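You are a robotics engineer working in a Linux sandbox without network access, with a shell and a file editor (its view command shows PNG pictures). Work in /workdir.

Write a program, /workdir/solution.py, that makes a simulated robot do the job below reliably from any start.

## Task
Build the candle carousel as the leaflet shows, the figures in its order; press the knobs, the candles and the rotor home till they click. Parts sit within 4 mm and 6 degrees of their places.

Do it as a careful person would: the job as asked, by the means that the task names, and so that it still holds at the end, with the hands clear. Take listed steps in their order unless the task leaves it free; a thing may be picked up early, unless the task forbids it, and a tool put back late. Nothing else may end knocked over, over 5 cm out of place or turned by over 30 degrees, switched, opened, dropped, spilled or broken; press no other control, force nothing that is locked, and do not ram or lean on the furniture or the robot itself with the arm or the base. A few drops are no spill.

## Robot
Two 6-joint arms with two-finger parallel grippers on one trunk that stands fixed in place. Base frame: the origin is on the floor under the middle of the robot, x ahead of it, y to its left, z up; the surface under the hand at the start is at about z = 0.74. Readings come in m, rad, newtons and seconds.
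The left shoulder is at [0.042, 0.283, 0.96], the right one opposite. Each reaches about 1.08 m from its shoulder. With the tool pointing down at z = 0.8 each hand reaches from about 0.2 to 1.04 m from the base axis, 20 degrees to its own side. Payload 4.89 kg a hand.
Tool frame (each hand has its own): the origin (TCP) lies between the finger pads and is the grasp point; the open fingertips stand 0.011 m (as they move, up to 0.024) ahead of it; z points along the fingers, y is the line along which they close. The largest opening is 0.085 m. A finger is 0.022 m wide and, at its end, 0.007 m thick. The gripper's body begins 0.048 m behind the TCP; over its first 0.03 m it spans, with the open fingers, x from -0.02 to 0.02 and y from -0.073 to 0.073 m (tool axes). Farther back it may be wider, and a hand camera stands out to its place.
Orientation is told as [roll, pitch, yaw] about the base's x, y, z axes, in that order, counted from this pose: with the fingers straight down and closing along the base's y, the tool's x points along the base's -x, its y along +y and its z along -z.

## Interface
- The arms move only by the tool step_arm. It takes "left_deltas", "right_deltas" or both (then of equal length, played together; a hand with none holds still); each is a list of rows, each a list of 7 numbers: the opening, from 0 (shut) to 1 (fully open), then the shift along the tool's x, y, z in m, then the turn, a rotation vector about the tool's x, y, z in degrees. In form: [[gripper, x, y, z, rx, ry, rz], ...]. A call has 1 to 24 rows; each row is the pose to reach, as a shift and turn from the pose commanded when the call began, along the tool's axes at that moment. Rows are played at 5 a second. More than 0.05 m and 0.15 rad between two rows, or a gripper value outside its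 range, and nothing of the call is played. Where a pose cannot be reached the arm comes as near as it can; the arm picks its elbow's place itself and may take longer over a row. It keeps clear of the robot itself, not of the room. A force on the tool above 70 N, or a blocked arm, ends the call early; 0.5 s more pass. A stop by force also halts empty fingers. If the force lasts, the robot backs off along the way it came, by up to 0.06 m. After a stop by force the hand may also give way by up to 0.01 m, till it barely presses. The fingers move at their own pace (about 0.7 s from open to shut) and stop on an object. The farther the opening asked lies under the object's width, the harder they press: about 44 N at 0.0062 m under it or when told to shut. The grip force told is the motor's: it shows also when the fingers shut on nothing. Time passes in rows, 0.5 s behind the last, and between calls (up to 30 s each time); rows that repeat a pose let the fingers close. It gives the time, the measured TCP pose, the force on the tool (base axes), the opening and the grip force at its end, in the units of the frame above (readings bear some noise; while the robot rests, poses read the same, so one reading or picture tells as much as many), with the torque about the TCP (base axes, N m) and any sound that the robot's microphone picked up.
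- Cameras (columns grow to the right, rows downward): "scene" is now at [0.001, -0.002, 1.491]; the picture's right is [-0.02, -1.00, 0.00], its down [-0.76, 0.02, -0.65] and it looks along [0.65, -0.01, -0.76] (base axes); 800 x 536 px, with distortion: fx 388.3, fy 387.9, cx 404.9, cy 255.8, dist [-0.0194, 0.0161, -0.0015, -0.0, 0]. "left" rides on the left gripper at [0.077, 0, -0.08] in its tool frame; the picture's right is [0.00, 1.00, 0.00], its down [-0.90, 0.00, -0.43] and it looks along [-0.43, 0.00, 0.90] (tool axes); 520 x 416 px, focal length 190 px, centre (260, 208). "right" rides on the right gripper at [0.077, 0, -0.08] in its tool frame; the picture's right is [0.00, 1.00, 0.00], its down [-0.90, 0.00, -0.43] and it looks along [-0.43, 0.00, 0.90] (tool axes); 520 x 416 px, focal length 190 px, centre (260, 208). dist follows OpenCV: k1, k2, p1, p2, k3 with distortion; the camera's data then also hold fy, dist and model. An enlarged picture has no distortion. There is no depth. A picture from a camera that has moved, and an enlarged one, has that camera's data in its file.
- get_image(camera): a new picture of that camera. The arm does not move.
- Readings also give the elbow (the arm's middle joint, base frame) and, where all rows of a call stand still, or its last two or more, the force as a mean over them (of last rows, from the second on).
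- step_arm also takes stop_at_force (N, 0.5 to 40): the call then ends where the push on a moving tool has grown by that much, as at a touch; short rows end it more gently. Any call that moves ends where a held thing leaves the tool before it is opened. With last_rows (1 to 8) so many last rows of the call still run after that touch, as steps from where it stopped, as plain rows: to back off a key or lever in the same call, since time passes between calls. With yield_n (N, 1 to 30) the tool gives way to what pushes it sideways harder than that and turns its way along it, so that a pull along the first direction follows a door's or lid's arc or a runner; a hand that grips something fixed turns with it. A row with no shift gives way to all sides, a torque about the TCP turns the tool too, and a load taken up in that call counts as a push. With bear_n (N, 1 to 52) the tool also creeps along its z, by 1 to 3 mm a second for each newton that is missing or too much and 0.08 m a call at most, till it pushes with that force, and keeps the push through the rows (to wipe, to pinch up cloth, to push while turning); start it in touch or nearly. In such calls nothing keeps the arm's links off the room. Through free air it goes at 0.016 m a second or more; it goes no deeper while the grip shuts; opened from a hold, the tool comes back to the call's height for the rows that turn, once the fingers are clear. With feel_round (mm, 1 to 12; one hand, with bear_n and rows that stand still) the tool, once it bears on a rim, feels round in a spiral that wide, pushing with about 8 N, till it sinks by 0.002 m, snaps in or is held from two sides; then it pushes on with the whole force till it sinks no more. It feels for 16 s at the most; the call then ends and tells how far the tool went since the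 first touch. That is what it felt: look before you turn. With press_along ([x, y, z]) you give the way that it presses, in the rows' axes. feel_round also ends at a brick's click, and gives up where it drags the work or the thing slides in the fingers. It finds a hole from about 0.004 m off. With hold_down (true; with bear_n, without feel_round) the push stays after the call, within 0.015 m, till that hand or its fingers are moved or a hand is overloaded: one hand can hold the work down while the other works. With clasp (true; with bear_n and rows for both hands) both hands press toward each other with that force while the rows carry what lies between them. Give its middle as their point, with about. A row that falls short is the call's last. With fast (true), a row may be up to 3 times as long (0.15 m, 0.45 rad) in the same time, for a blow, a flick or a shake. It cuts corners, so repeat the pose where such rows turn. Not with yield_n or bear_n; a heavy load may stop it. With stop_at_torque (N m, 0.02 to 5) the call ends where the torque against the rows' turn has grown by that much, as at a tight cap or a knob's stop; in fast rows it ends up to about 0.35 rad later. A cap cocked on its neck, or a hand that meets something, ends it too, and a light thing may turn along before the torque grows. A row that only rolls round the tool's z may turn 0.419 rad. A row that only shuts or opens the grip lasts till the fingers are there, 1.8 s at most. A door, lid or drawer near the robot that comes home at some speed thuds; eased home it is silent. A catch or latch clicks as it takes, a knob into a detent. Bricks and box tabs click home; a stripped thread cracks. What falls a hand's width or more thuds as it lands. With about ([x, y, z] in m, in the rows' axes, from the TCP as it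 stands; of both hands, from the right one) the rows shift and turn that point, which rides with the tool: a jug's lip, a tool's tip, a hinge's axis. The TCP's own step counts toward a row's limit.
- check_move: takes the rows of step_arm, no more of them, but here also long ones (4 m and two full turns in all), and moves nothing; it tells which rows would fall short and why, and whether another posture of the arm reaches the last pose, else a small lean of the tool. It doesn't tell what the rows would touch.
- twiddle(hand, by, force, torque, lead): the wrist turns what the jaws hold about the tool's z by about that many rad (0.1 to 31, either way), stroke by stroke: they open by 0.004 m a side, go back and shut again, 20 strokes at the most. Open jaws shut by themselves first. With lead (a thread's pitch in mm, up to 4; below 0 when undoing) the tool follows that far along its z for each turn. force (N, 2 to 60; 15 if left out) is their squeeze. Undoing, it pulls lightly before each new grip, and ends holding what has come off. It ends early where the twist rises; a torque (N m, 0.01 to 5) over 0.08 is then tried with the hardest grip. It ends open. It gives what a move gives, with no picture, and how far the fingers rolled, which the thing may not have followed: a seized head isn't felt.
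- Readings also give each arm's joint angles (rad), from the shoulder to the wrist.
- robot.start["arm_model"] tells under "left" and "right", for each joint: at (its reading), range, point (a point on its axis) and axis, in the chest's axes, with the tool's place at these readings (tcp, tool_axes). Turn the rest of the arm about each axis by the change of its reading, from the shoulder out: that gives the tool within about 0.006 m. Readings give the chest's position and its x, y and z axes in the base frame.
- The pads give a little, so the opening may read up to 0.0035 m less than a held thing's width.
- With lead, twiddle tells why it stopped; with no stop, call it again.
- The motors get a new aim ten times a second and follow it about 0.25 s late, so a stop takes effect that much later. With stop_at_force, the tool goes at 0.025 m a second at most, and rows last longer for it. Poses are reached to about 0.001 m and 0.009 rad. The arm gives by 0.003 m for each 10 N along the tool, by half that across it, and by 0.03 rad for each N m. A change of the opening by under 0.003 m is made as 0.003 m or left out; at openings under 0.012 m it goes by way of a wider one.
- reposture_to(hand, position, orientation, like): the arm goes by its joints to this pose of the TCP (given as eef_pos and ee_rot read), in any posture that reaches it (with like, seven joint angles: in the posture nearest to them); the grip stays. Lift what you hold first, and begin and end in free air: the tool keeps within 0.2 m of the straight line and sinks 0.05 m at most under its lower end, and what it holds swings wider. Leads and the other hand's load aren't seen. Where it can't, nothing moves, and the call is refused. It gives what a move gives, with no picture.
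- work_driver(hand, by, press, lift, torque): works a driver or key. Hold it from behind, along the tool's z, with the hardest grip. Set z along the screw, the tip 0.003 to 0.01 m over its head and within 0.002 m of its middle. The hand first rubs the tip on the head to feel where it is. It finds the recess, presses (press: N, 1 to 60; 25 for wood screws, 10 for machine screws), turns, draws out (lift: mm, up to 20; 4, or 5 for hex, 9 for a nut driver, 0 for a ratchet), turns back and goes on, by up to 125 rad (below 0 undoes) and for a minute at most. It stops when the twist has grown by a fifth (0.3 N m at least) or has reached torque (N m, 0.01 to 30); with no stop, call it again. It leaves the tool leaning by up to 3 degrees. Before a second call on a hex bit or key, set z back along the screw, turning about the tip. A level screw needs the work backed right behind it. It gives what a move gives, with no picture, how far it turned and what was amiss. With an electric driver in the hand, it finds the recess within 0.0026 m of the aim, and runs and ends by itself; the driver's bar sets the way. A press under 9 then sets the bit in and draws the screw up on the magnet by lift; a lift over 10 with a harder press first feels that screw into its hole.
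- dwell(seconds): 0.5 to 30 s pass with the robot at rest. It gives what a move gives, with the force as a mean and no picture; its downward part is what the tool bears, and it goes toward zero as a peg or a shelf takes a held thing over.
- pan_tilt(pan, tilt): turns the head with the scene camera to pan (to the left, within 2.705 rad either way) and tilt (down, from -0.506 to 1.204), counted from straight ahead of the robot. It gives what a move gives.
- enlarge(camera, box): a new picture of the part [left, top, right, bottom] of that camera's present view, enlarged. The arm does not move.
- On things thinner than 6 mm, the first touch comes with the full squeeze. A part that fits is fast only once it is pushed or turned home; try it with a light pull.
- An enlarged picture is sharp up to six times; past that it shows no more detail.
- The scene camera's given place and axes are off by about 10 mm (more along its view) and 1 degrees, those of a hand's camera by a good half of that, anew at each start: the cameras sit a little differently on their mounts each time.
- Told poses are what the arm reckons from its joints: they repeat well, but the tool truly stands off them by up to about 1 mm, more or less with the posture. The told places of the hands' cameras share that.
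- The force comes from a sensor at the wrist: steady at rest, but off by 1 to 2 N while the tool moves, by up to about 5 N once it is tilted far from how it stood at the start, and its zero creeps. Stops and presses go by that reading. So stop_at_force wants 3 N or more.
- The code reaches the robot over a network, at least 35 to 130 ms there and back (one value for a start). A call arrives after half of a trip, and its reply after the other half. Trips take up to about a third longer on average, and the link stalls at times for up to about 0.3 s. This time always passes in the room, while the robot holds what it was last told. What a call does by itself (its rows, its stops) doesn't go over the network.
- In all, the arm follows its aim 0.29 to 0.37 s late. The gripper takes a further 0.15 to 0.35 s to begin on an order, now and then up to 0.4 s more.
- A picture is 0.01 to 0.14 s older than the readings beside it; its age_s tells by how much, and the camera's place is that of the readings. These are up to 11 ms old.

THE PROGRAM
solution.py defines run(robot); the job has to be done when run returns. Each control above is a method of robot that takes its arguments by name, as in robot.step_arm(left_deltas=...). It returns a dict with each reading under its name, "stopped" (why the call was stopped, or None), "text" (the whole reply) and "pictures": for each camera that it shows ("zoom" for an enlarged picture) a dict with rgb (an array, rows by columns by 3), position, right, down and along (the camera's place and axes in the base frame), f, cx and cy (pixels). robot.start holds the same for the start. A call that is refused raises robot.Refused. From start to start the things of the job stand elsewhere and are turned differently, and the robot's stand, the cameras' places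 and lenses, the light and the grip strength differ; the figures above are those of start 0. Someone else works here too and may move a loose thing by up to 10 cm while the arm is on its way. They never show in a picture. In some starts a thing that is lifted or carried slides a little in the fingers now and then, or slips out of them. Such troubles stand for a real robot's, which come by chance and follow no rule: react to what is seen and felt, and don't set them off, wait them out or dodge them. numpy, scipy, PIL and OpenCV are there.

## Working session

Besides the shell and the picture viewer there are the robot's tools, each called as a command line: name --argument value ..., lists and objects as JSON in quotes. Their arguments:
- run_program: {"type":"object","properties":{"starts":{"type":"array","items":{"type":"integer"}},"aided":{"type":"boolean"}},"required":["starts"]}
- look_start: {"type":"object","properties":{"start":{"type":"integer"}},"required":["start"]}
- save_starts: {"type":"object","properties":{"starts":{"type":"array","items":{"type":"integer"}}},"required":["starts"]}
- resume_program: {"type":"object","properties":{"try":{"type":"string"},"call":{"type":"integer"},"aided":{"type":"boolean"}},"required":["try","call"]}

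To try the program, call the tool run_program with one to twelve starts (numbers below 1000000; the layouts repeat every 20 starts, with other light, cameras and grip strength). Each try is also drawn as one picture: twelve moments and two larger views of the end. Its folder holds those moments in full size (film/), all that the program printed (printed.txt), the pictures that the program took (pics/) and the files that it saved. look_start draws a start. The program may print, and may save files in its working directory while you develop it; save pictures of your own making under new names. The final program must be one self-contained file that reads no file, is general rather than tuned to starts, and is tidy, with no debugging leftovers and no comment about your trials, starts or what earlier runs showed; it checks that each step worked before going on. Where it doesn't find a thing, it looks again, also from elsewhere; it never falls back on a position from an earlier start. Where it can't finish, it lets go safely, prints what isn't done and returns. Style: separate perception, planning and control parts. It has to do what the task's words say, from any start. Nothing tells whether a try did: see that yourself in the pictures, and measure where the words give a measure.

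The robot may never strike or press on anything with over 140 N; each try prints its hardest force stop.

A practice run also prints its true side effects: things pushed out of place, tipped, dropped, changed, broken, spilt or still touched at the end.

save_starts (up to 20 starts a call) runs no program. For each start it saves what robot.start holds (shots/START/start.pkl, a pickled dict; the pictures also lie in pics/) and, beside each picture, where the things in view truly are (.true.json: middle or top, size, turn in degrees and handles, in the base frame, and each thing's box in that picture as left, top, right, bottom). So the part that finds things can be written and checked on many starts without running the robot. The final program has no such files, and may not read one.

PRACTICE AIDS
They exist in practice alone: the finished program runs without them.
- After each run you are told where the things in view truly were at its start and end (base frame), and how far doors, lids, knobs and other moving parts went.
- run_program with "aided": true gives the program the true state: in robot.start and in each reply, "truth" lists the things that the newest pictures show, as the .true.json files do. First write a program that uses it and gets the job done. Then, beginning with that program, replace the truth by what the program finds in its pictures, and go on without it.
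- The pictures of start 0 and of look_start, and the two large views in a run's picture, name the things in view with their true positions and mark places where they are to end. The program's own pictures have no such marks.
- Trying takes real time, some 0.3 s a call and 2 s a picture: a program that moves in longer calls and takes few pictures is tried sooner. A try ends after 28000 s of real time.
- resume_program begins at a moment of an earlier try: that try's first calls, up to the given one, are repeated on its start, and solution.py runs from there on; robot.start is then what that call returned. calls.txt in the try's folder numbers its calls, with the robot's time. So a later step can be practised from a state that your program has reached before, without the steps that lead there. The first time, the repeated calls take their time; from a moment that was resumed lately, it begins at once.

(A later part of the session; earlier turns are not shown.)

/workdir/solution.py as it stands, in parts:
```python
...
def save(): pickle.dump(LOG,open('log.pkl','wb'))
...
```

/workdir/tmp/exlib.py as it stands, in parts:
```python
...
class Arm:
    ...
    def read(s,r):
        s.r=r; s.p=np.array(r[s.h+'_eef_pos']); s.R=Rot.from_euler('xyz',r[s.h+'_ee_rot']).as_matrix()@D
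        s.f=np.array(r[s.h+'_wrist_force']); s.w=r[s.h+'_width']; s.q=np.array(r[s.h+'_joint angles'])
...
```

```bash
cd /workdir; head -8 runs/007_start0/printed.txt; cat > tmp/show.py <<'E'
import sys,pickle,cv2,numpy as np
L=pickle.load(open(sys.argv[1],'rb')); cols=int(sys.argv[2]); sc=float(sys.argv[3]); tags=sys.argv[4:]
ims=[]
for k,c in enumerate(L):
    if c['tag'] in tags or str(k) in tags:
        im=cv2.resize(c['rgb'][...,::-1],None,fx=sc,fy=sc,interpolation=cv2.INTER_AREA).copy(); cv2.putText(im,f"{k} {c['tag']}",(5,18),0,.55,(255,255,0),2); ims.append(im)
while len(ims)%cols: ims.append(ims[0]*0)
cv2.imwrite('tmp/a.png',np.vstack([np.hstack(ims[i:i+cols]) for i in range(0,len(ims),cols)]))
E
python3 tmp/show.py runs/007_start0/log.pkl 5 .75 $(for n in bearing fir snowman gnome; do for t in side top held show under; do echo ${n}_$t; done; done)
```

```text
bearing width 0.0196 43.6 [ 0.2 -0.2  0.3] []
  up 0.0196 [ 0.1 -0.3 -0.3] []
  show 0.0196 (array([0.1, 0. , 0.1]), array([-0.3, -0.4,  1.1])) []
  back [-0.0003  0.0001  0.0005] 0.0196 []
fir width 0.0207 43.6 [-0.1 -0.5  2.6] []
  up 0.0207 [ 0.1 -0.4 -0.2] []
  show 0.0207 (array([-0.4, -0.1, -0.3]), array([ 1.7, -0.5,  2. ])) []
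  back [-0.0003  0.0001  0.0007] 0.0207 []
```

View /workdir/tmp/a.png

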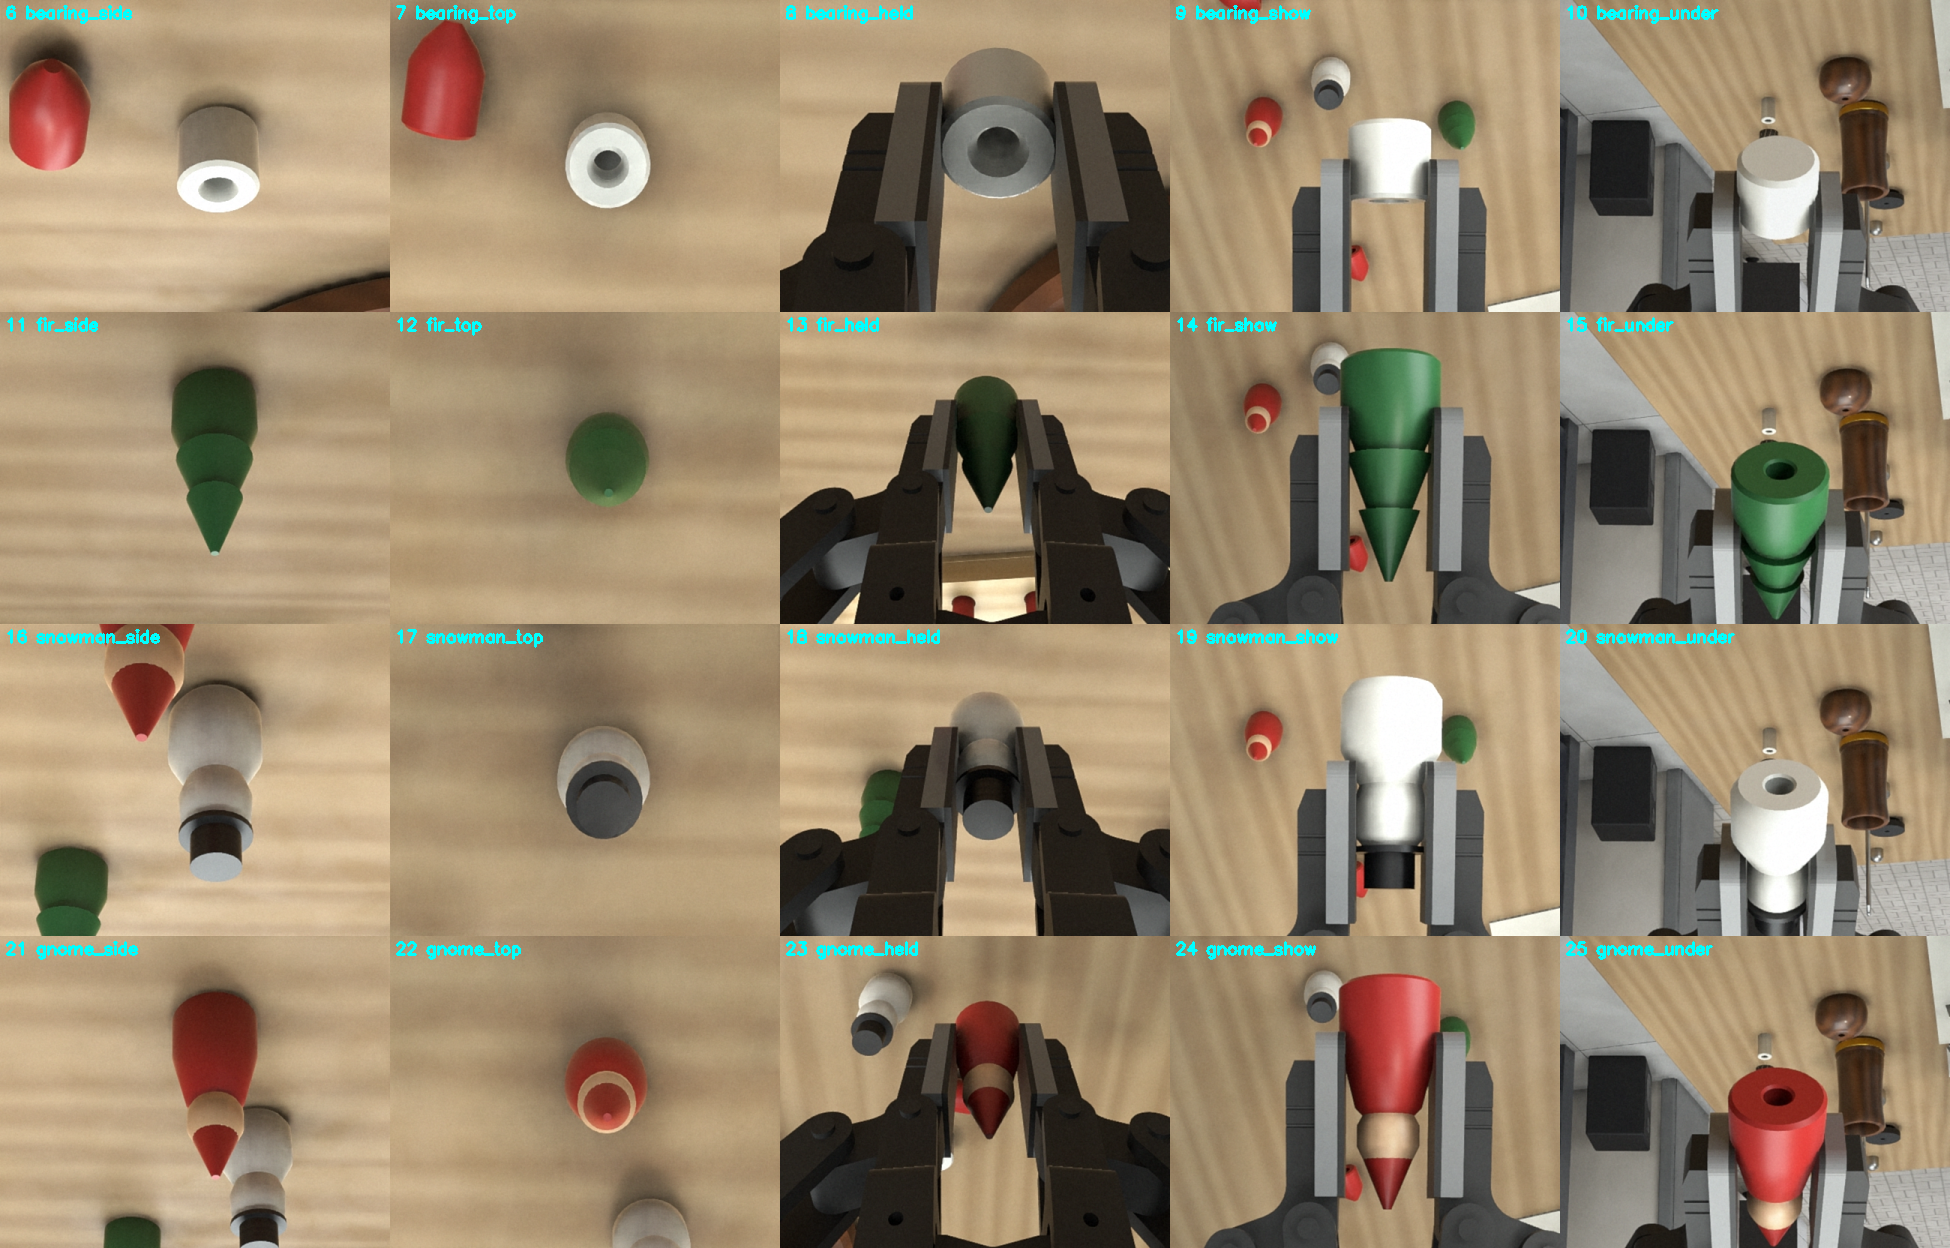

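```bash
cd /workdir; python3 tmp/show.py runs/007_start0/log.pkl 5 .75 candle_side candle_held candle_show candle_under spindle_side spindle_held spindle_show spindle_foot spindle_under post_side post_held post_show post_foot post_under turntable_side turntable_top rotor_side rotor_held rotor_show rotor_under
```

```text
(no output)
```

View /workdir/tmp/a.png

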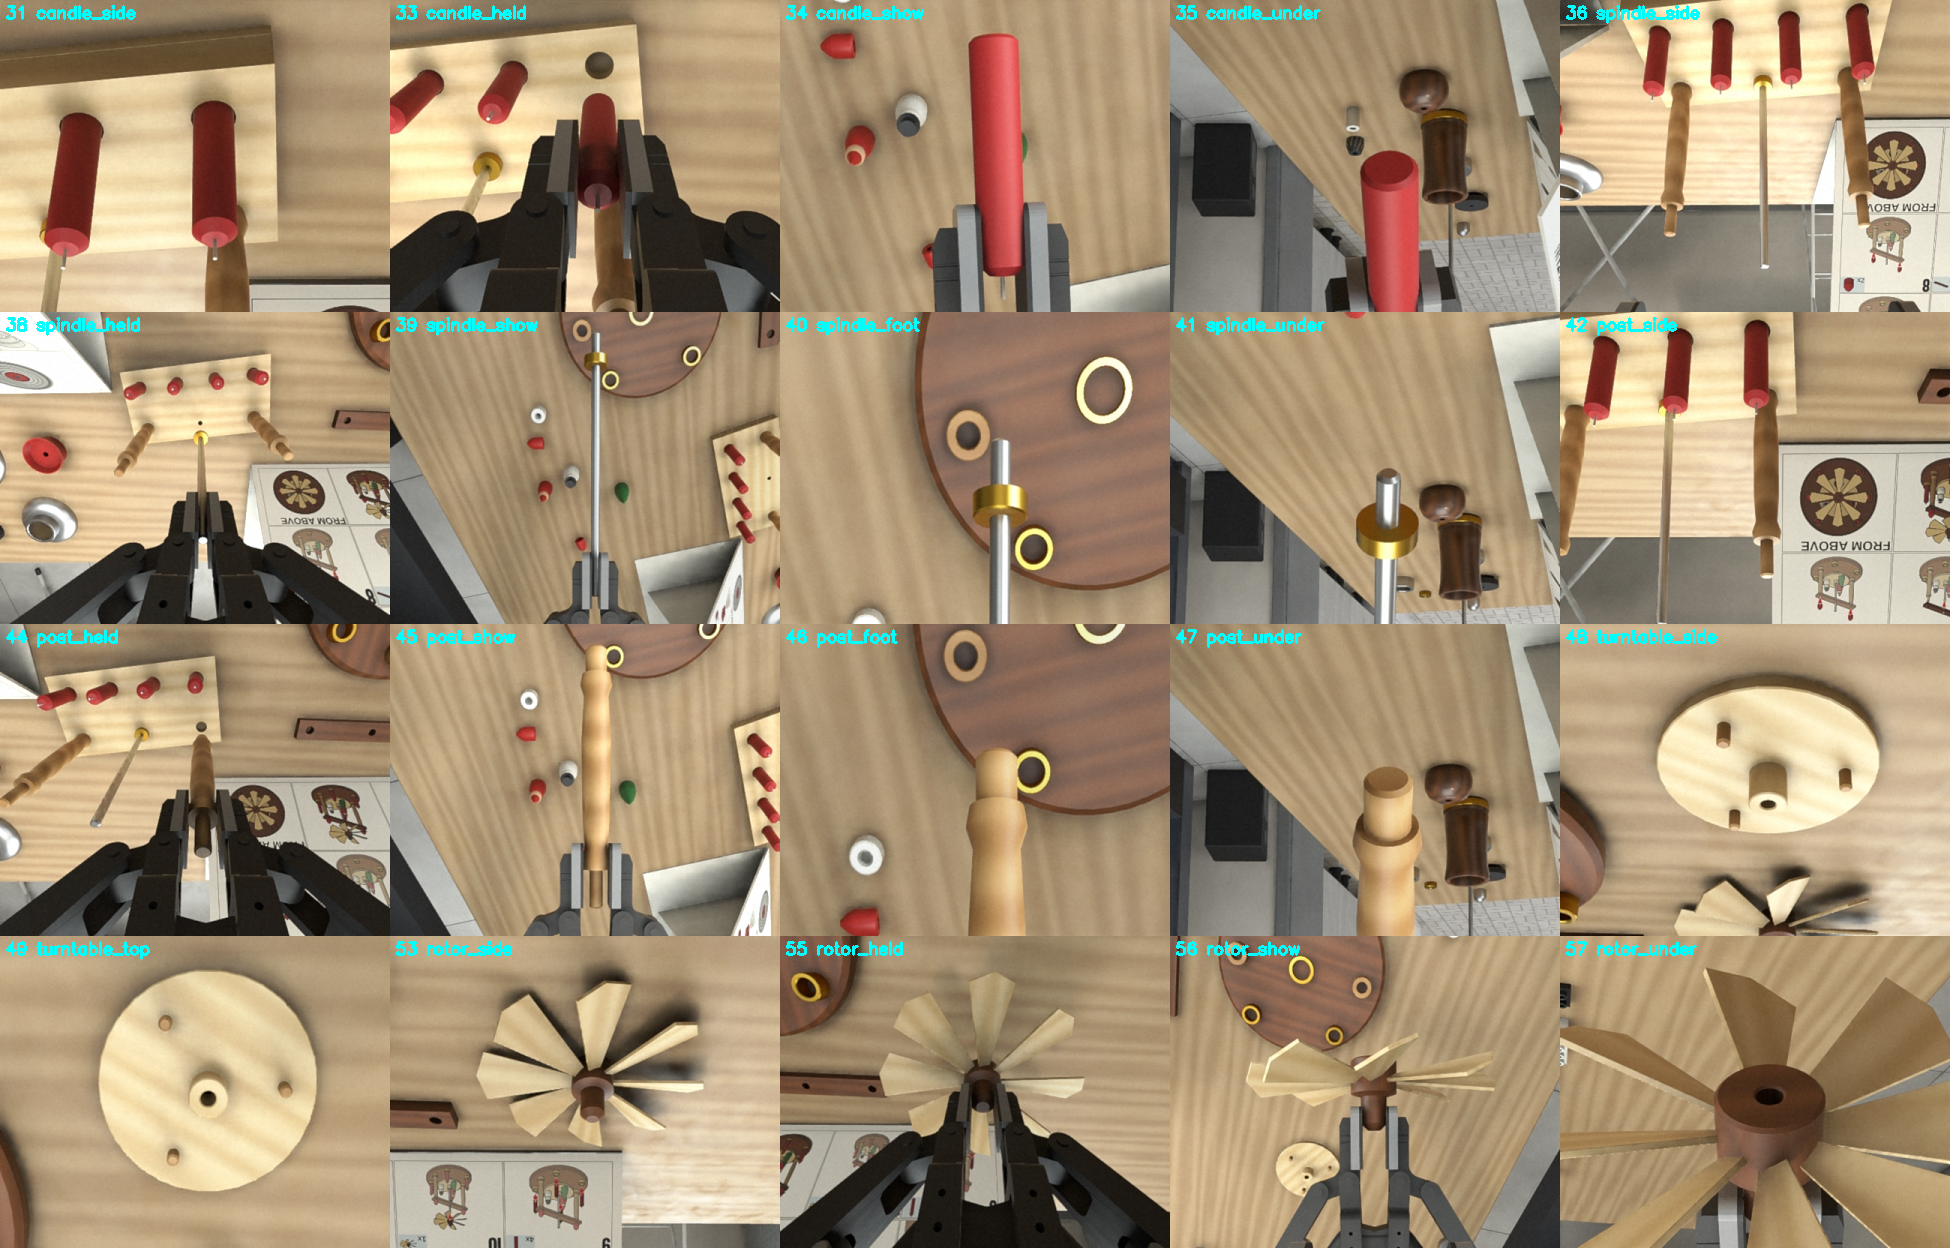

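```bash
cd /workdir
mkdir -p src; cat > src/geometry.py <<'E'
import itertools
from dataclasses import dataclass, field

import cv2
import numpy as np
from scipy import ndimage
from scipy.spatial.transform import Rotation

# ======================================================================================
# Geometry. Poses are 4 x 4 matrices; lengths are in metres and angles in radians.
# ======================================================================================

MM = 1e-3
DEG = np.pi / 180
UP = np.array([0.0, 0.0, 1.0])


def make_pose(position=(0, 0, 0), axes=None):
    pose = np.eye(4)
    pose[:3, 3] = position
    if axes is not None:
        pose[:3, :3] = axes
    return pose


def turn(vector):
    return cv2.Rodrigues(np.asarray(vector, float))[0]


def turn_vector(axes):
    return Rotation.from_matrix(axes).as_rotvec()


def about_z(angle):
    return turn([0, 0, angle])


def inverse(pose):
    return make_pose(-pose[:3, :3].T @ pose[:3, 3], pose[:3, :3].T)


def transform(pose, points):
    return np.asarray(points) @ pose[:3, :3].T + pose[:3, 3]


def shifted(pose, shift):
    return make_pose(pose[:3, 3] + shift, pose[:3, :3])


def nudged(pose, step):
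    """The pose shifted by step[:3] and turned about its own origin by step[3:]."""
    return make_pose(pose[:3, 3] + step[:3], turn(step[3:]) @ pose[:3, :3])


def between(start, end, share):
    step = np.r_[end[:3, 3] - start[:3, 3], turn_vector(end[:3, :3] @ start[:3, :3].T)]
    return nudged(start, share * step)


def unit(vector):
    return vector / np.maximum(np.linalg.norm(vector, axis=-1, keepdims=True), 1e-12)


def heading(vector):
    return np.arctan2(vector[1], vector[0])


def wrap(angle, period=2 * np.pi):
    return (angle + period / 2) % period - period / 2


def lean_of(pose):
    return np.arccos(np.clip(pose[2, 2], -1, 1))


def upright(position, yaw=0.0):
    return make_pose(position, about_z(yaw))


def tool_axes(yaw, tilt=0.0):
    """Fingers down, tipped by `tilt` toward the heading `yaw`; the camera trails behind."""
    return about_z(yaw) @ turn([0, -tilt, 0]) @ np.diag([-1.0, 1.0, -1.0])
E
cat > src/shapes.py <<'E'
from geometry import *
# ======================================================================================
# Shapes: solids that can tell their outline as a camera sees it.
# ======================================================================================


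class Lathe:
    """A turned solid about a vertical axis, given in mm.

    profile: (radius, height) from foot to top; rims: circles that show as edges;
    bore: (radius, from height, to height) of a hole along the axis.
    """

    def __init__(self, profile, rims=(), bore=None, at=(0, 0)):
        self.profile = np.array(profile, float) * MM
        self.rims = np.array(rims, float).reshape(-1, 2) * MM
        self.bore = None if bore is None else np.array(bore, float) * MM
        self.at = np.array([*at, 0.0]) * MM
        self.radius = self.profile[:, 0].max()
        self.low, self.high = self.profile[[0, -1], 1]
        self.centre = self.at + UP * (self.low + self.high) / 2
        self.reach = np.hypot(self.radius, (self.high - self.low) / 2)

    def contains(self, points, margin=0.0):
        local = points - self.at
        radial, height = np.hypot(local[..., 0], local[..., 1]), local[..., 2]
        wall = np.interp(height, self.profile[:, 1], self.profile[:, 0])
        inside = (radial < wall - margin) & (height > self.low + margin) & (height < self.high - margin)
        if self.bore is not None:
            radius, low, high = self.bore
            inside &= ~((radial < radius + margin) & (height > low - margin) & (height < high + margin))
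        return inside

    def ring(self, radius, height, spacing):
        count = int(np.clip(2 * np.pi * radius / spacing, 12, 72))
        angle = np.arange(count) * 2 * np.pi / count
        outward = np.c_[np.cos(angle), np.sin(angle), np.zeros(count)]
        return self.at + radius * outward + height * UP, outward

    def edges(self, eye, spacing):
        """Points and tangents of the rims and of the silhouette from `eye`."""
        points, tangents = [], []
        for radius, height in self.rims:
            ring, outward = self.ring(radius, height, spacing)
            points.append(ring)
            tangents.append(np.cross(UP, outward))
        closed = np.vstack([[0, self.low], self.profile, [0, self.high]])
        runs = np.diff(closed, axis=0)
        normals = unit(np.c_[runs[:, 1], -runs[:, 0]])
        for k, (radius, height) in enumerate(self.profile):
            if len(self.rims) and np.abs(self.rims - [radius, height]).max(axis=1).min() < 1e-5:
                continue
            ring, outward = self.ring(radius, height, spacing)
            below, above = (np.sum((n[0] * outward + n[1] * UP) * (eye - ring), axis=1) > 0
                            for n in normals[k:k + 2])
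            points.append(ring[below != above])
            tangents.append(np.cross(UP, outward)[below != above])
        local = eye - self.at
        for start, run, normal in zip(closed, runs, normals):
            length = np.linalg.norm(run)
            if normal[0] < 0.2 or length < 0.5 * spacing:
                continue
            cosine = (start[0] - normal[1] / normal[0] * (local[2] - start[1])) / max(np.hypot(*local[:2]), 1e-9)
            if abs(cosine) >= 1:
                continue
            count = int(np.clip(length / spacing, 1, 30))
            line = start + np.outer((np.arange(count) + 0.5) / count, run)
            for side in (-1, 1):
                angle = heading(local) + side * np.arccos(cosine)
                outward = np.array([np.cos(angle), np.sin(angle), 0])
                points.append(self.at + np.outer(line[:, 0], outward) + np.outer(line[:, 1], UP))
                tangents.append(np.tile((run[0] * outward + run[1] * UP) / length, (count, 1)))
        return np.vstack(points), np.vstack(tangents)


class Block:
    """A box along the axes, given by two corners in mm."""

    def __init__(self, low, high, outlined=True):
        self.corners = np.sort(np.array([low, high], float), axis=0) * MM
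        self.outlined = outlined
        self.centre = self.corners.mean(axis=0)
        self.reach = np.linalg.norm(self.corners[1] - self.centre)

    def contains(self, points, margin=0.0):
        return np.all((points > self.corners[0] + margin) & (points < self.corners[1] - margin), axis=-1)

    def edges(self, eye, spacing):
        points, tangents = [np.zeros((0, 3))], [np.zeros((0, 3))]
        for axis in range(3 if self.outlined else 0):
            others = [k for k in range(3) if k != axis]
            low, high = self.corners[:, axis]
            count = int(np.clip((high - low) / spacing, 2, 30))
            for ends in itertools.product((0, 1), repeat=2):
                line = np.zeros((count, 3))
                line[:, axis] = low + (high - low) * (np.arange(count) + 0.5) / count
                line[:, others] = self.corners[ends, others]
                points.append(line)
                tangents.append(np.tile(np.eye(3)[axis], (count, 1)))
        return np.vstack(points), np.vstack(tangents)


def hidden_by(solids, points, eye, margin=0.15 * MM):
    """Which points are cut off from the eye by the solids (all in one frame)."""
    hidden = np.zeros(len(points), bool)
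    rays = unit(eye - points)
    for solid in solids:
        along = np.sum((solid.centre - points) * rays, axis=1)
        miss = np.linalg.norm(points + along[:, None] * rays - solid.centre, axis=1)
        near = np.flatnonzero((miss < solid.reach) & (along > -solid.reach) & ~hidden)
        if len(near):
            steps = np.linspace(0, 1, 60) ** 1.6 * 2 * solid.reach
            depths = np.maximum(along[near] - solid.reach, 0.3 * MM)[:, None] + steps
            samples = points[near, None] + depths[..., None] * rays[near, None]
            hidden[near] = solid.contains(samples, margin).any(axis=1)
    return hidden
E
cat > tmp/cal.py <<'E'
import sys; sys.path.insert(0,'src')
from shapes import *
import pickle
from scipy.optimize import least_squares
np.set_printoptions(precision=3,suppress=True,linewidth=160)
def campose(c):
    M=np.c_[c['right'],c['down'],c['along']]; u,s,vt=np.linalg.svd(M); return make_pose(c['position'],u@vt)
def proj(c,T,X):
    Y=transform(inverse(T),X); return np.c_[c['cx']+c['f']*Y[:,0]/Y[:,2], c['cy']+c['f']*Y[:,1]/Y[:,2]]
def corr(m): return make_pose(m[:3]*MM,turn(m[3:6]*DEG))
def search(img,uv,n,rng):
    s=np.arange(-rng-1,rng+1.01,.5)
    t=np.c_[-n[:,1],n[:,0]]
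    prof=0
    for k in (-1,0,1):
        P=uv[:,None]+s[None,:,None]*n[:,None]+k*t[:,None]
        prof=prof+cv2.remap(img,P[...,0].astype('f4'),P[...,1].astype('f4'),cv2.INTER_LINEAR)/3
    g=np.linalg.norm(prof[:,2:]-prof[:,:-2],axis=2); s=s[1:-1]
    k=np.argmax(g[:,1:-1]*np.exp(-.5*(s[1:-1]/(rng*.7))**2),1)+1; i=np.arange(len(k))
    a,b,c=g[i,k-1],g[i,k],g[i,k+1]
    off=s[k]+.5*np.clip(.5*(a-c)/np.minimum(a-2*b+c,-1e-6),-1,1)
    return off,b
def circ(x,y,r,z,n=40):
    a=np.arange(n)*2*np.pi/n
    return np.c_[x+r*np.cos(a),y+r*np.sin(a),np.full(n,z)]*MM, np.c_[-np.sin(a),np.cos(a),0*a]
def model(d):
    ro,ri,rz,cr,co,ci,cz,sr,so,si,sz=d
    C=[circ(0,0,ro,rz),circ(0,0,ri,rz)]
    for k in range(4):
        a=np.pi/4+k*np.pi/2; C+=[circ(cr*np.cos(a),cr*np.sin(a),co,cz),circ(cr*np.cos(a),cr*np.sin(a),ci,cz)]
    for k in (-1,1): C+=[circ(k*sr,0,so,sz),circ(k*sr,0,si,sz)]
    return np.vstack([c[0] for c in C]),np.vstack([c[1] for c in C])
if __name__=='__main__':
  for f,hand in (('runs/006_start0/log.pkl','right'),('runs/007_start0/log.pkl','left')):
    V=[c for c in pickle.load(open(f,'rb')) if c['tag'] in('base','ring')]
    x=np.r_[np.zeros(6),595,48,740,0,14.5,10.5,26,86,10.8,7.3,32,72,11,6,32,0,0]
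    imgs=[cv2.GaussianBlur(c['rgb'].astype('f4'),(0,0),.7) for c in V]
    def uvs(x,c,dn=False):
        x=x.copy(); x[16]=32
        P,T=model(x[10:21]); B=upright(x[6:9]*MM,x[9]*DEG); C=campose(c)@corr(x)
        uv=proj(c,C,transform(B,P))+x[21:23]
        if not dn: return uv
        t=unit(proj(c,C,transform(B,P+T*1e-4))+x[21:23]-uv); return uv,np.c_[t[:,1],-t[:,0]]
    # coarse: per view shift by correlation
    first=True
    for rng in (3,4,3,3,2,2,1.5,1.5):
        obs=[]
        for c,im in zip(V,imgs):
            uv,n=uvs(x,c,True)
            if first:
                if c['tag']=='ring': continue
                gx=cv2.Sobel(im.mean(2),cv2.CV_32F,1,0);gy=cv2.Sobel(im.mean(2),cv2.CV_32F,0,1); G=cv2.GaussianBlur(np.minimum(np.hypot(gx,gy),100),(0,0),1.5)
                best=max(((G[np.clip(uv[:,1]+b,0,415).astype(int),np.clip(uv[:,0]+a,0,519).astype(int)].sum(),a,b) for a in range(-25,26) for b in range(-25,26)))
                uv=uv+best[1:]
            ok=(uv[:,0]>5)&(uv[:,0]<515)&(uv[:,1]>5)&(uv[:,1]<411)
            off,st=search(im,uv,n,rng); ok&=st>6
            obs.append((c,ok,uv+off[:,None]*n,n))
        first=False
        def res(x): return np.concatenate([np.sum((uvs(x,c)-q)*n,1)[ok] for c,ok,q,n in obs]+[x[21:23]*100])
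        r=least_squares(res,x,loss='cauchy',f_scale=.7); x=r.x
    print(hand,'mount',x[:6],'base',x[6:10],'dims',x[10:21],'rms',np.median(np.abs(r.fun)))
    for c,ok,q,n in obs:
        e=np.sum((uvs(x,c)-q)*n,1)[ok]; sh=np.linalg.lstsq(n[ok],e,rcond=None)[0]
        d=np.linalg.norm(c['position']-x[6:9]*MM); print(c['tag'],'shift mm',sh*d/c['f']*1000,end='; ')
    print()
    np.save(f'tmp/mount_{hand}.npy',x[:6])
E
time python3 tmp/cal.py
```

```text
right mount [ -0.714   3.34  -13.662   0.032  -1.085   0.238] base [595.709  49.09  724.123   0.404] dims [ 1.443e+01  1.095e+01  3.980e+01  9.354e+01  1.141e+01  5.808e+00 -1.260e+14  7.384e+01  1.134e+01  6.389e+00  4.732e+01] rms 0.3483802031581936
base shift mm [-0.033 -0.028]; ring shift mm [-0.082  0.007]; base shift mm [-0.083 -0.013]; ring shift mm [-0.152  0.063]; base shift mm [0.08  0.138]; ring shift mm [-0.037  0.17 ]; base shift mm [0.027 0.098]; ring shift mm [ 0.103 -0.036]; base shift mm [ 0.006 -0.016]; ring shift mm [ 0.079 -0.135]; base shift mm [-0.031 -0.117]; ring shift mm [ 0.063 -0.034]; base shift mm [-0.022  0.04 ]; ring shift mm [-0.026  0.009]; base shift mm [-0.031 -0.083]; ring shift mm [-0.09  -0.152]; base shift mm [0.024 0.049]; ring shift mm [0.089 0.024]; 
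left mount [-2.406 -0.954 -8.587 -0.651 -0.346  0.067] base [595.244  48.271 726.095  -0.116] dims [1.448e+01 1.079e+01 3.711e+01 9.245e+01 1.089e+01 6.114e+00 3.650e+14 7.372e+01 1.124e+01 6.394e+00 4.504e+01] rms 0.36124045133298804
base shift mm [0.067 0.009]; base shift mm [-0.031  0.175]; base shift mm [-0.122 -0.049]; base shift mm [ 0.035 -0.015]; base shift mm [ 0.08  -0.147]; base shift mm [ 0.069 -0.01 ]; 
real	0m33.153s
user	0m56.647s
sys	0m0.188s
```

```bash
cd /workdir; cat > tmp/rect.py <<'E'
import sys; sys.path.insert(0,'tmp')
from cal import *
def rect(c,m,O,ax,ay,xr,yr,s,grid=5):
    xs=np.arange(xr[0],xr[1],1/s); ys=np.arange(yr[1],yr[0],-1/s)
    X,Y=np.meshgrid(xs,ys); P=O+X[...,None]*MM*ax+Y[...,None]*MM*ay
    uv=proj(c,campose(c)@corr(m),P.reshape(-1,3)).reshape(*X.shape,2).astype('f4')
    im=cv2.remap(c['rgb'],uv[...,0],uv[...,1],cv2.INTER_CUBIC)[...,::-1].copy(); ov=im.copy()
    for x in range(int(np.ceil(xr[0]/grid))*grid,int(xr[1]),grid):
        u=int(round((x-xr[0])*s)); cv2.line(ov,(u,0),(u,im.shape[0]),(255,255,0),1); cv2.putText(im,str(x),(u+1,10),0,.35,(255,0,0),1); cv2.putText(ov,str(x),(u+1,10),0,.35,(255,0,0),1)
    for y in range(int(np.ceil(yr[0]/grid))*grid,int(yr[1]),grid):
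        v=int(round((yr[1]-y)*s)); cv2.line(ov,(0,v),(im.shape[1],v),(255,255,0),1); cv2.putText(im,str(y),(0,v-1),0,.35,(255,0,0),1); cv2.putText(ov,str(y),(0,v-1),0,.35,(255,0,0),1)
    return cv2.addWeighted(im,.65,ov,.35,0)
if __name__=='__main__':
    V=pickle.load(open('runs/006_start0/log.pkl','rb'))
    cv2.imwrite('tmp/a.png',rect(V[0],np.array([-1,3,0,0,-.5,0]),np.array([.595,.048,.772]),np.array([1,0,0]),np.array([0,1,0]),(-105,105),(-105,105),4,10))
E
python3 tmp/rect.py
```

```text
(no output)
```

View /workdir/tmp/a.png

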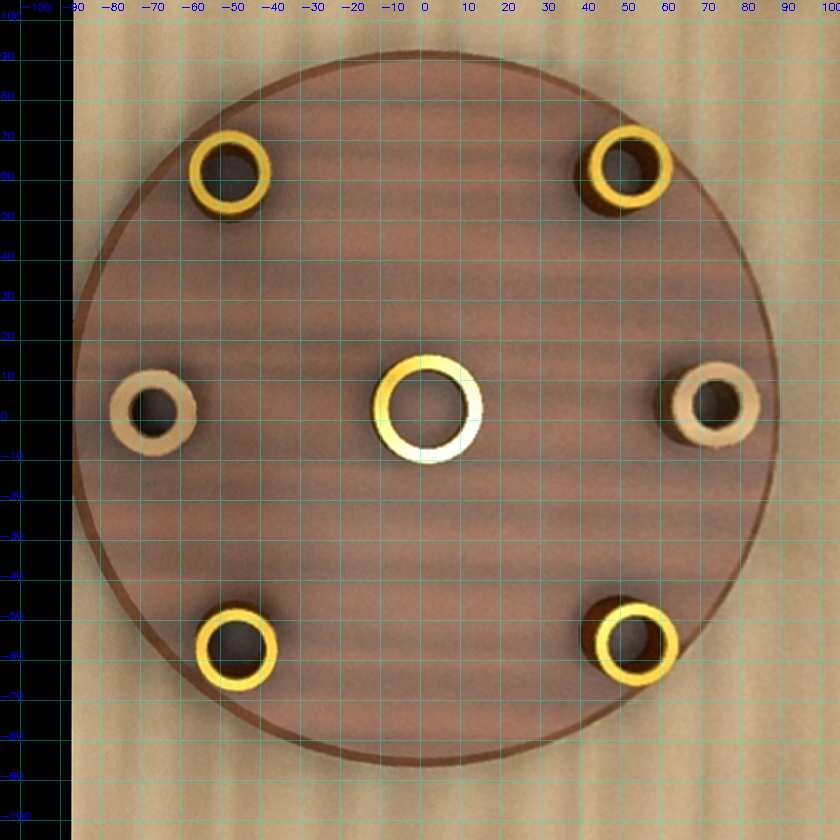

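```bash
cd /workdir; export OMP_NUM_THREADS=1 OPENBLAS_NUM_THREADS=1; python3 - <<'E'
s=open('tmp/cal.py').read()
s=s.replace("ro,ri,rz,cr,co,ci,cz,sr,so,si,sz=d","ro,ri,rz,cr,co,ci,ca,sr,so,si,sz=d; cz=32")
s=s.replace("a=np.pi/4+k*np.pi/2;","a=[ca,180-ca,180+ca,-ca][k]*DEG;")
s=s.replace("x=x.copy(); x[16]=32\n        ","")
s=s.replace("14.5,10.5,26,86,10.8,7.3,32,72,11,6,32","14,10.5,24,79,10.5,7.3,50,71,11,6.3,32")
s=s.replace("[x[21:23]*100]","[x[21:23]*PP]").replace("if __name__","PP=float(sys.argv[1]) if len(sys.argv)>1 and __name__=='__main__' else 100\nif __name__")
s=s.replace("'rms'","'pp',x[21:23],'rms'")
open('tmp/cal.py','w').write(s)
E
time python3 tmp/cal.py; python3 tmp/cal.py 0.1 | grep mount
```

```text
right mount [ -0.773   3.522 -13.646   0.072  -1.113   0.403] base [595.716  49.081 738.915   0.216] dims [14.431 10.943 25.07  81.881 10.723  7.772 50.004 73.837 11.336  6.389 32.563] pp [-0.506 -0.6  ] rms 0.21660998288236172
base shift mm [-0.043 -0.016]; ring shift mm [-0.07   0.027]; base shift mm [-0.152 -0.057]; ring shift mm [-0.152  0.07 ]; base shift mm [0.06  0.142]; ring shift mm [-0.019  0.165]; base shift mm [0.114 0.076]; ring shift mm [ 0.088 -0.02 ]; base shift mm [0.041 0.007]; ring shift mm [ 0.084 -0.138]; base shift mm [0.101 0.023]; ring shift mm [ 0.059 -0.039]; base shift mm [-0.067 -0.053]; ring shift mm [-0.018 -0.017]; base shift mm [-0.056 -0.141]; ring shift mm [-0.087 -0.125]; base shift mm [0.045 0.091]; ring shift mm [0.099 0.028]; 
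left mount [-2.53  -0.679 -8.901 -0.62  -0.191 -0.46 ] base [595.242  48.294 738.375   0.44 ] dims [14.49  10.805 24.89  81.856 10.761  7.734 50.017 73.795 11.254  6.402 32.784] pp [-0. -0.] rms 0.22695516900216614
base shift mm [ 0.121 -0.051]; base shift mm [-0.028  0.242]; base shift mm [-0.17  -0.116]; base shift mm [-0.03   0.023]; base shift mm [0.026 0.064]; base shift mm [ 0.072 -0.067]; 
right mount [ -0.774   3.523 -13.64    0.073  -1.114   0.404] base [595.716  49.081 738.92    0.214] dims [14.431 10.943 25.067 81.878 10.722  7.771 50.004 73.835 11.335  6.389 32.561] pp [-0.512 -0.606] rms 0.2141337088108425
left mount [-3.021 -0.865 -8.695 -0.595 -0.162 -0.673] base [595.246  48.293 738.392   0.677] dims [14.48  10.796 24.946 81.81  10.756  7.731 50.016 73.765 11.25   6.398 32.77 ] pp [-1.192 -0.58 ] rms 0.22169446934468934
real	0m11.656s
user	0m11.555s
sys	0m0.092s
```

```bash
cd /workdir; export OMP_NUM_THREADS=1 OPENBLAS_NUM_THREADS=1
sed -i 's/-\.5//' /dev/null; python3 - <<'E'
import sys; sys.path.insert(0,'tmp')
from rect import *
V=pickle.load(open('runs/007_start0/log.pkl','rb'))
M={h:np.load(f'tmp/mount_{h}.npy') for h in('left','right')}
def show(k,sg,zt,xr,yr,s,grid=5):
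    c=V[k]; R=tool_axes(sg*75*DEG,60*DEG); p=np.array([.5,-sg*.08,1.1])
    O=p+R[:,2]*(zt+.0235); ay=-R[:,2]; ax=unit(np.cross(ay,c['position']-p))
    return rect(c,M[c['hand']],O,ax,ay,xr,yr,s,grid)
ims=[show(9,1,.010,(-16,16),(-3,57),12),show(14,1,.012,(-16,16),(-3,57),12),show(19,1,.018,(-16,16),(-3,57),12),show(24,1,.012,(-16,16),(-3,57),12),show(56,-1,.028,(-16,16),(-3,57),12)]
cv2.imwrite('tmp/a.png',np.hstack(ims))
ims=[show(45,1,.110,(-16,16),(-4,152),6),show(39,1,.145,(-16,16),(22,178),6),show(46,1,.110,(-16,16),(-4,48),18),show(40,1,.145,(-16,16),(-4,48),18)]
cv2.imwrite('tmp/b.png',np.hstack([i[:936] for i in ims]))
E
```

```text
sed: couldn't edit /dev/null: not a regular file
```

View /workdir/tmp/a.png

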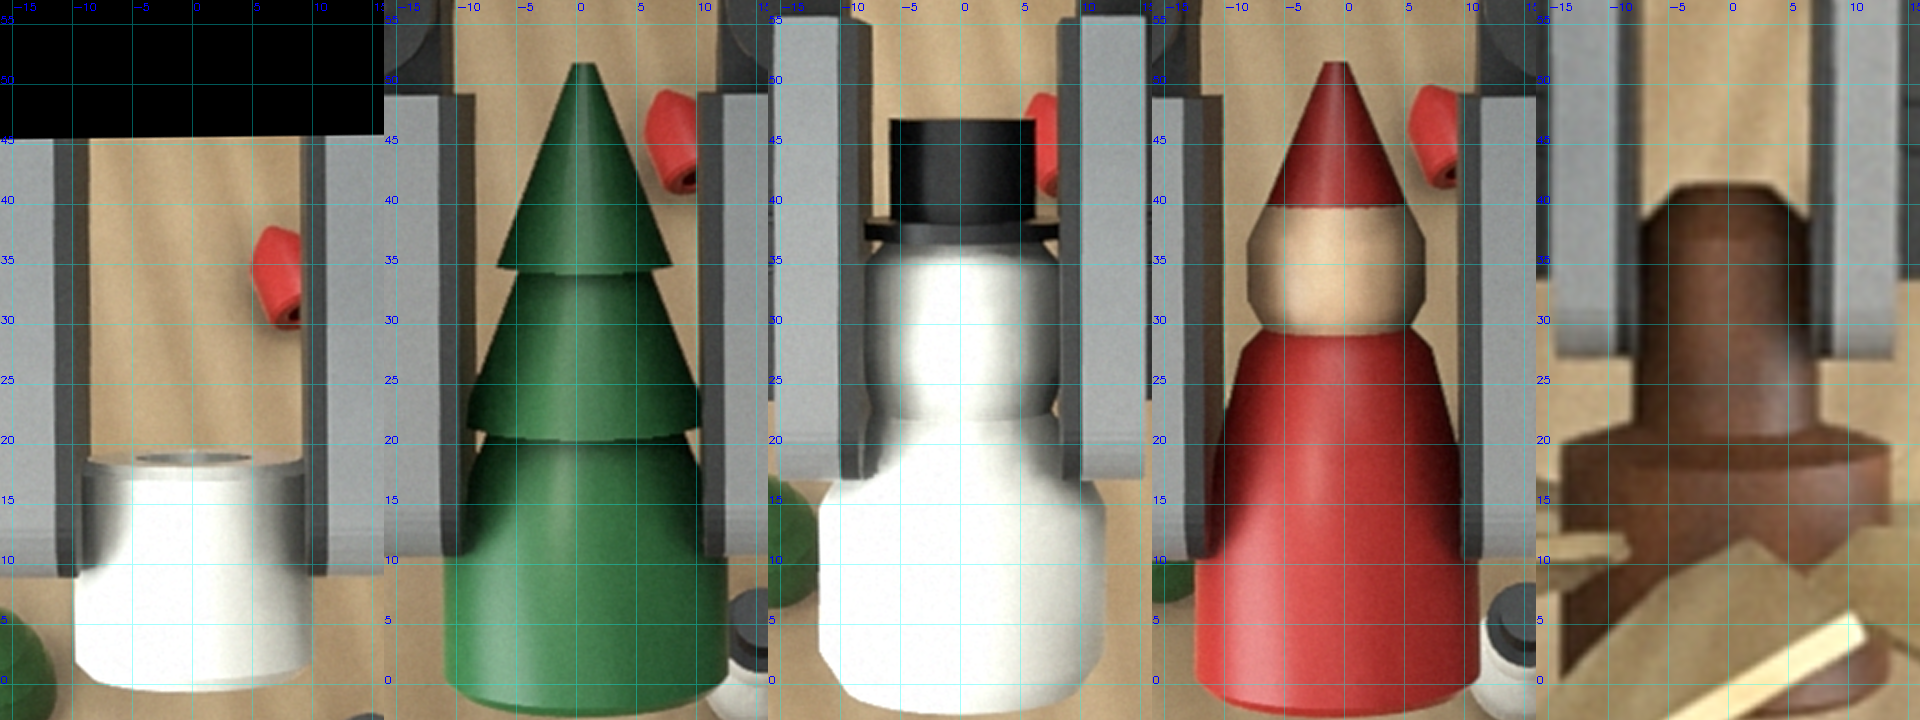

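View /workdir/tmp/b.png

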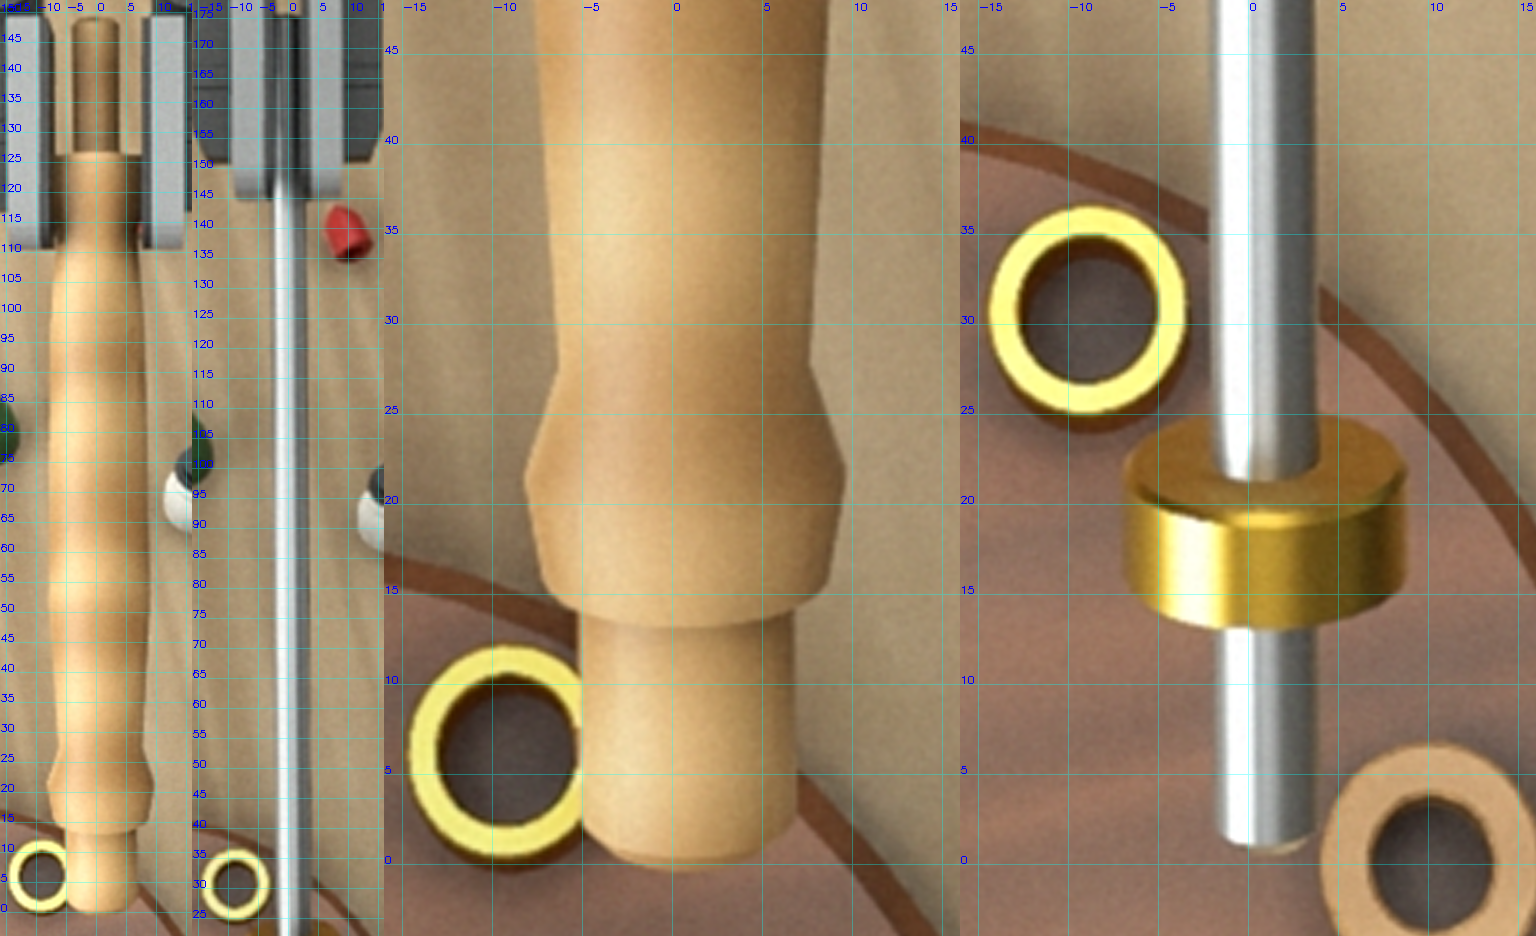

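```bash
cd /workdir; export OMP_NUM_THREADS=1 OPENBLAS_NUM_THREADS=1; python3 - <<'E'
import sys; sys.path.insert(0,'tmp')
from rect import *
V=pickle.load(open('runs/007_start0/log.pkl','rb'))
M={h:np.load(f'tmp/mount_{h}.npy') for h in('left','right')}
def flat(k,O,yaw,xr,yr,s,grid=5):
    c=V[k]; R=about_z(yaw*DEG); return rect(c,M[c['hand']],np.array(O),R[:,0],R[:,1],xr,yr,s,grid)
def vert(k,O,xr,yr,s,grid=5):
    c=V[k]; O=np.array(O); ax=unit(np.cross(UP,c['position']-O)); return rect(c,M[c['hand']],O,ax,UP,xr,yr,s,grid)
def show(k,sg,zt,xr,yr,s,grid=5):
    c=V[k]; R=tool_axes(sg*75*DEG,60*DEG); p=np.array([.5,-sg*.08,1.1])
    O=p+R[:,2]*(zt+.0235); ay=-R[:,2]; ax=unit(np.cross(ay,c['position']-p))
    return rect(c,M[c['hand']],O,ax,ay,xr,yr,s,grid)
def pad(i,h): return np.vstack([i,np.zeros((h-i.shape[0],i.shape[1],3),'u1')])
a=[flat(49,[.536,.242,.754],62,(-55,55),(-55,55),5,10),flat(54,[.709,.251,.752],86,(-80,80),(-80,80),3.43,10),flat(7,[.415,-.074,.749],171,(-16,16),(-16,16),17),show(34,1,.045,(-12,12),(-22,75),5.6)]
b=[flat(58,[.755,.056,.75],-93,(-95,95),(-20,20),5.5,10),flat(37,[.751,-.215,.762],96,(-100,100),(-25,80),3,10)]
a=np.hstack([pad(i,550) for i in a]); b=np.hstack([pad(i,320) for i in b]); b=np.hstack([b,np.zeros((320,a.shape[1]-b.shape[1],3),'u1')])
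cv2.imwrite('tmp/a.png',np.vstack([a,b]))
E
```

```text
(no output)
```

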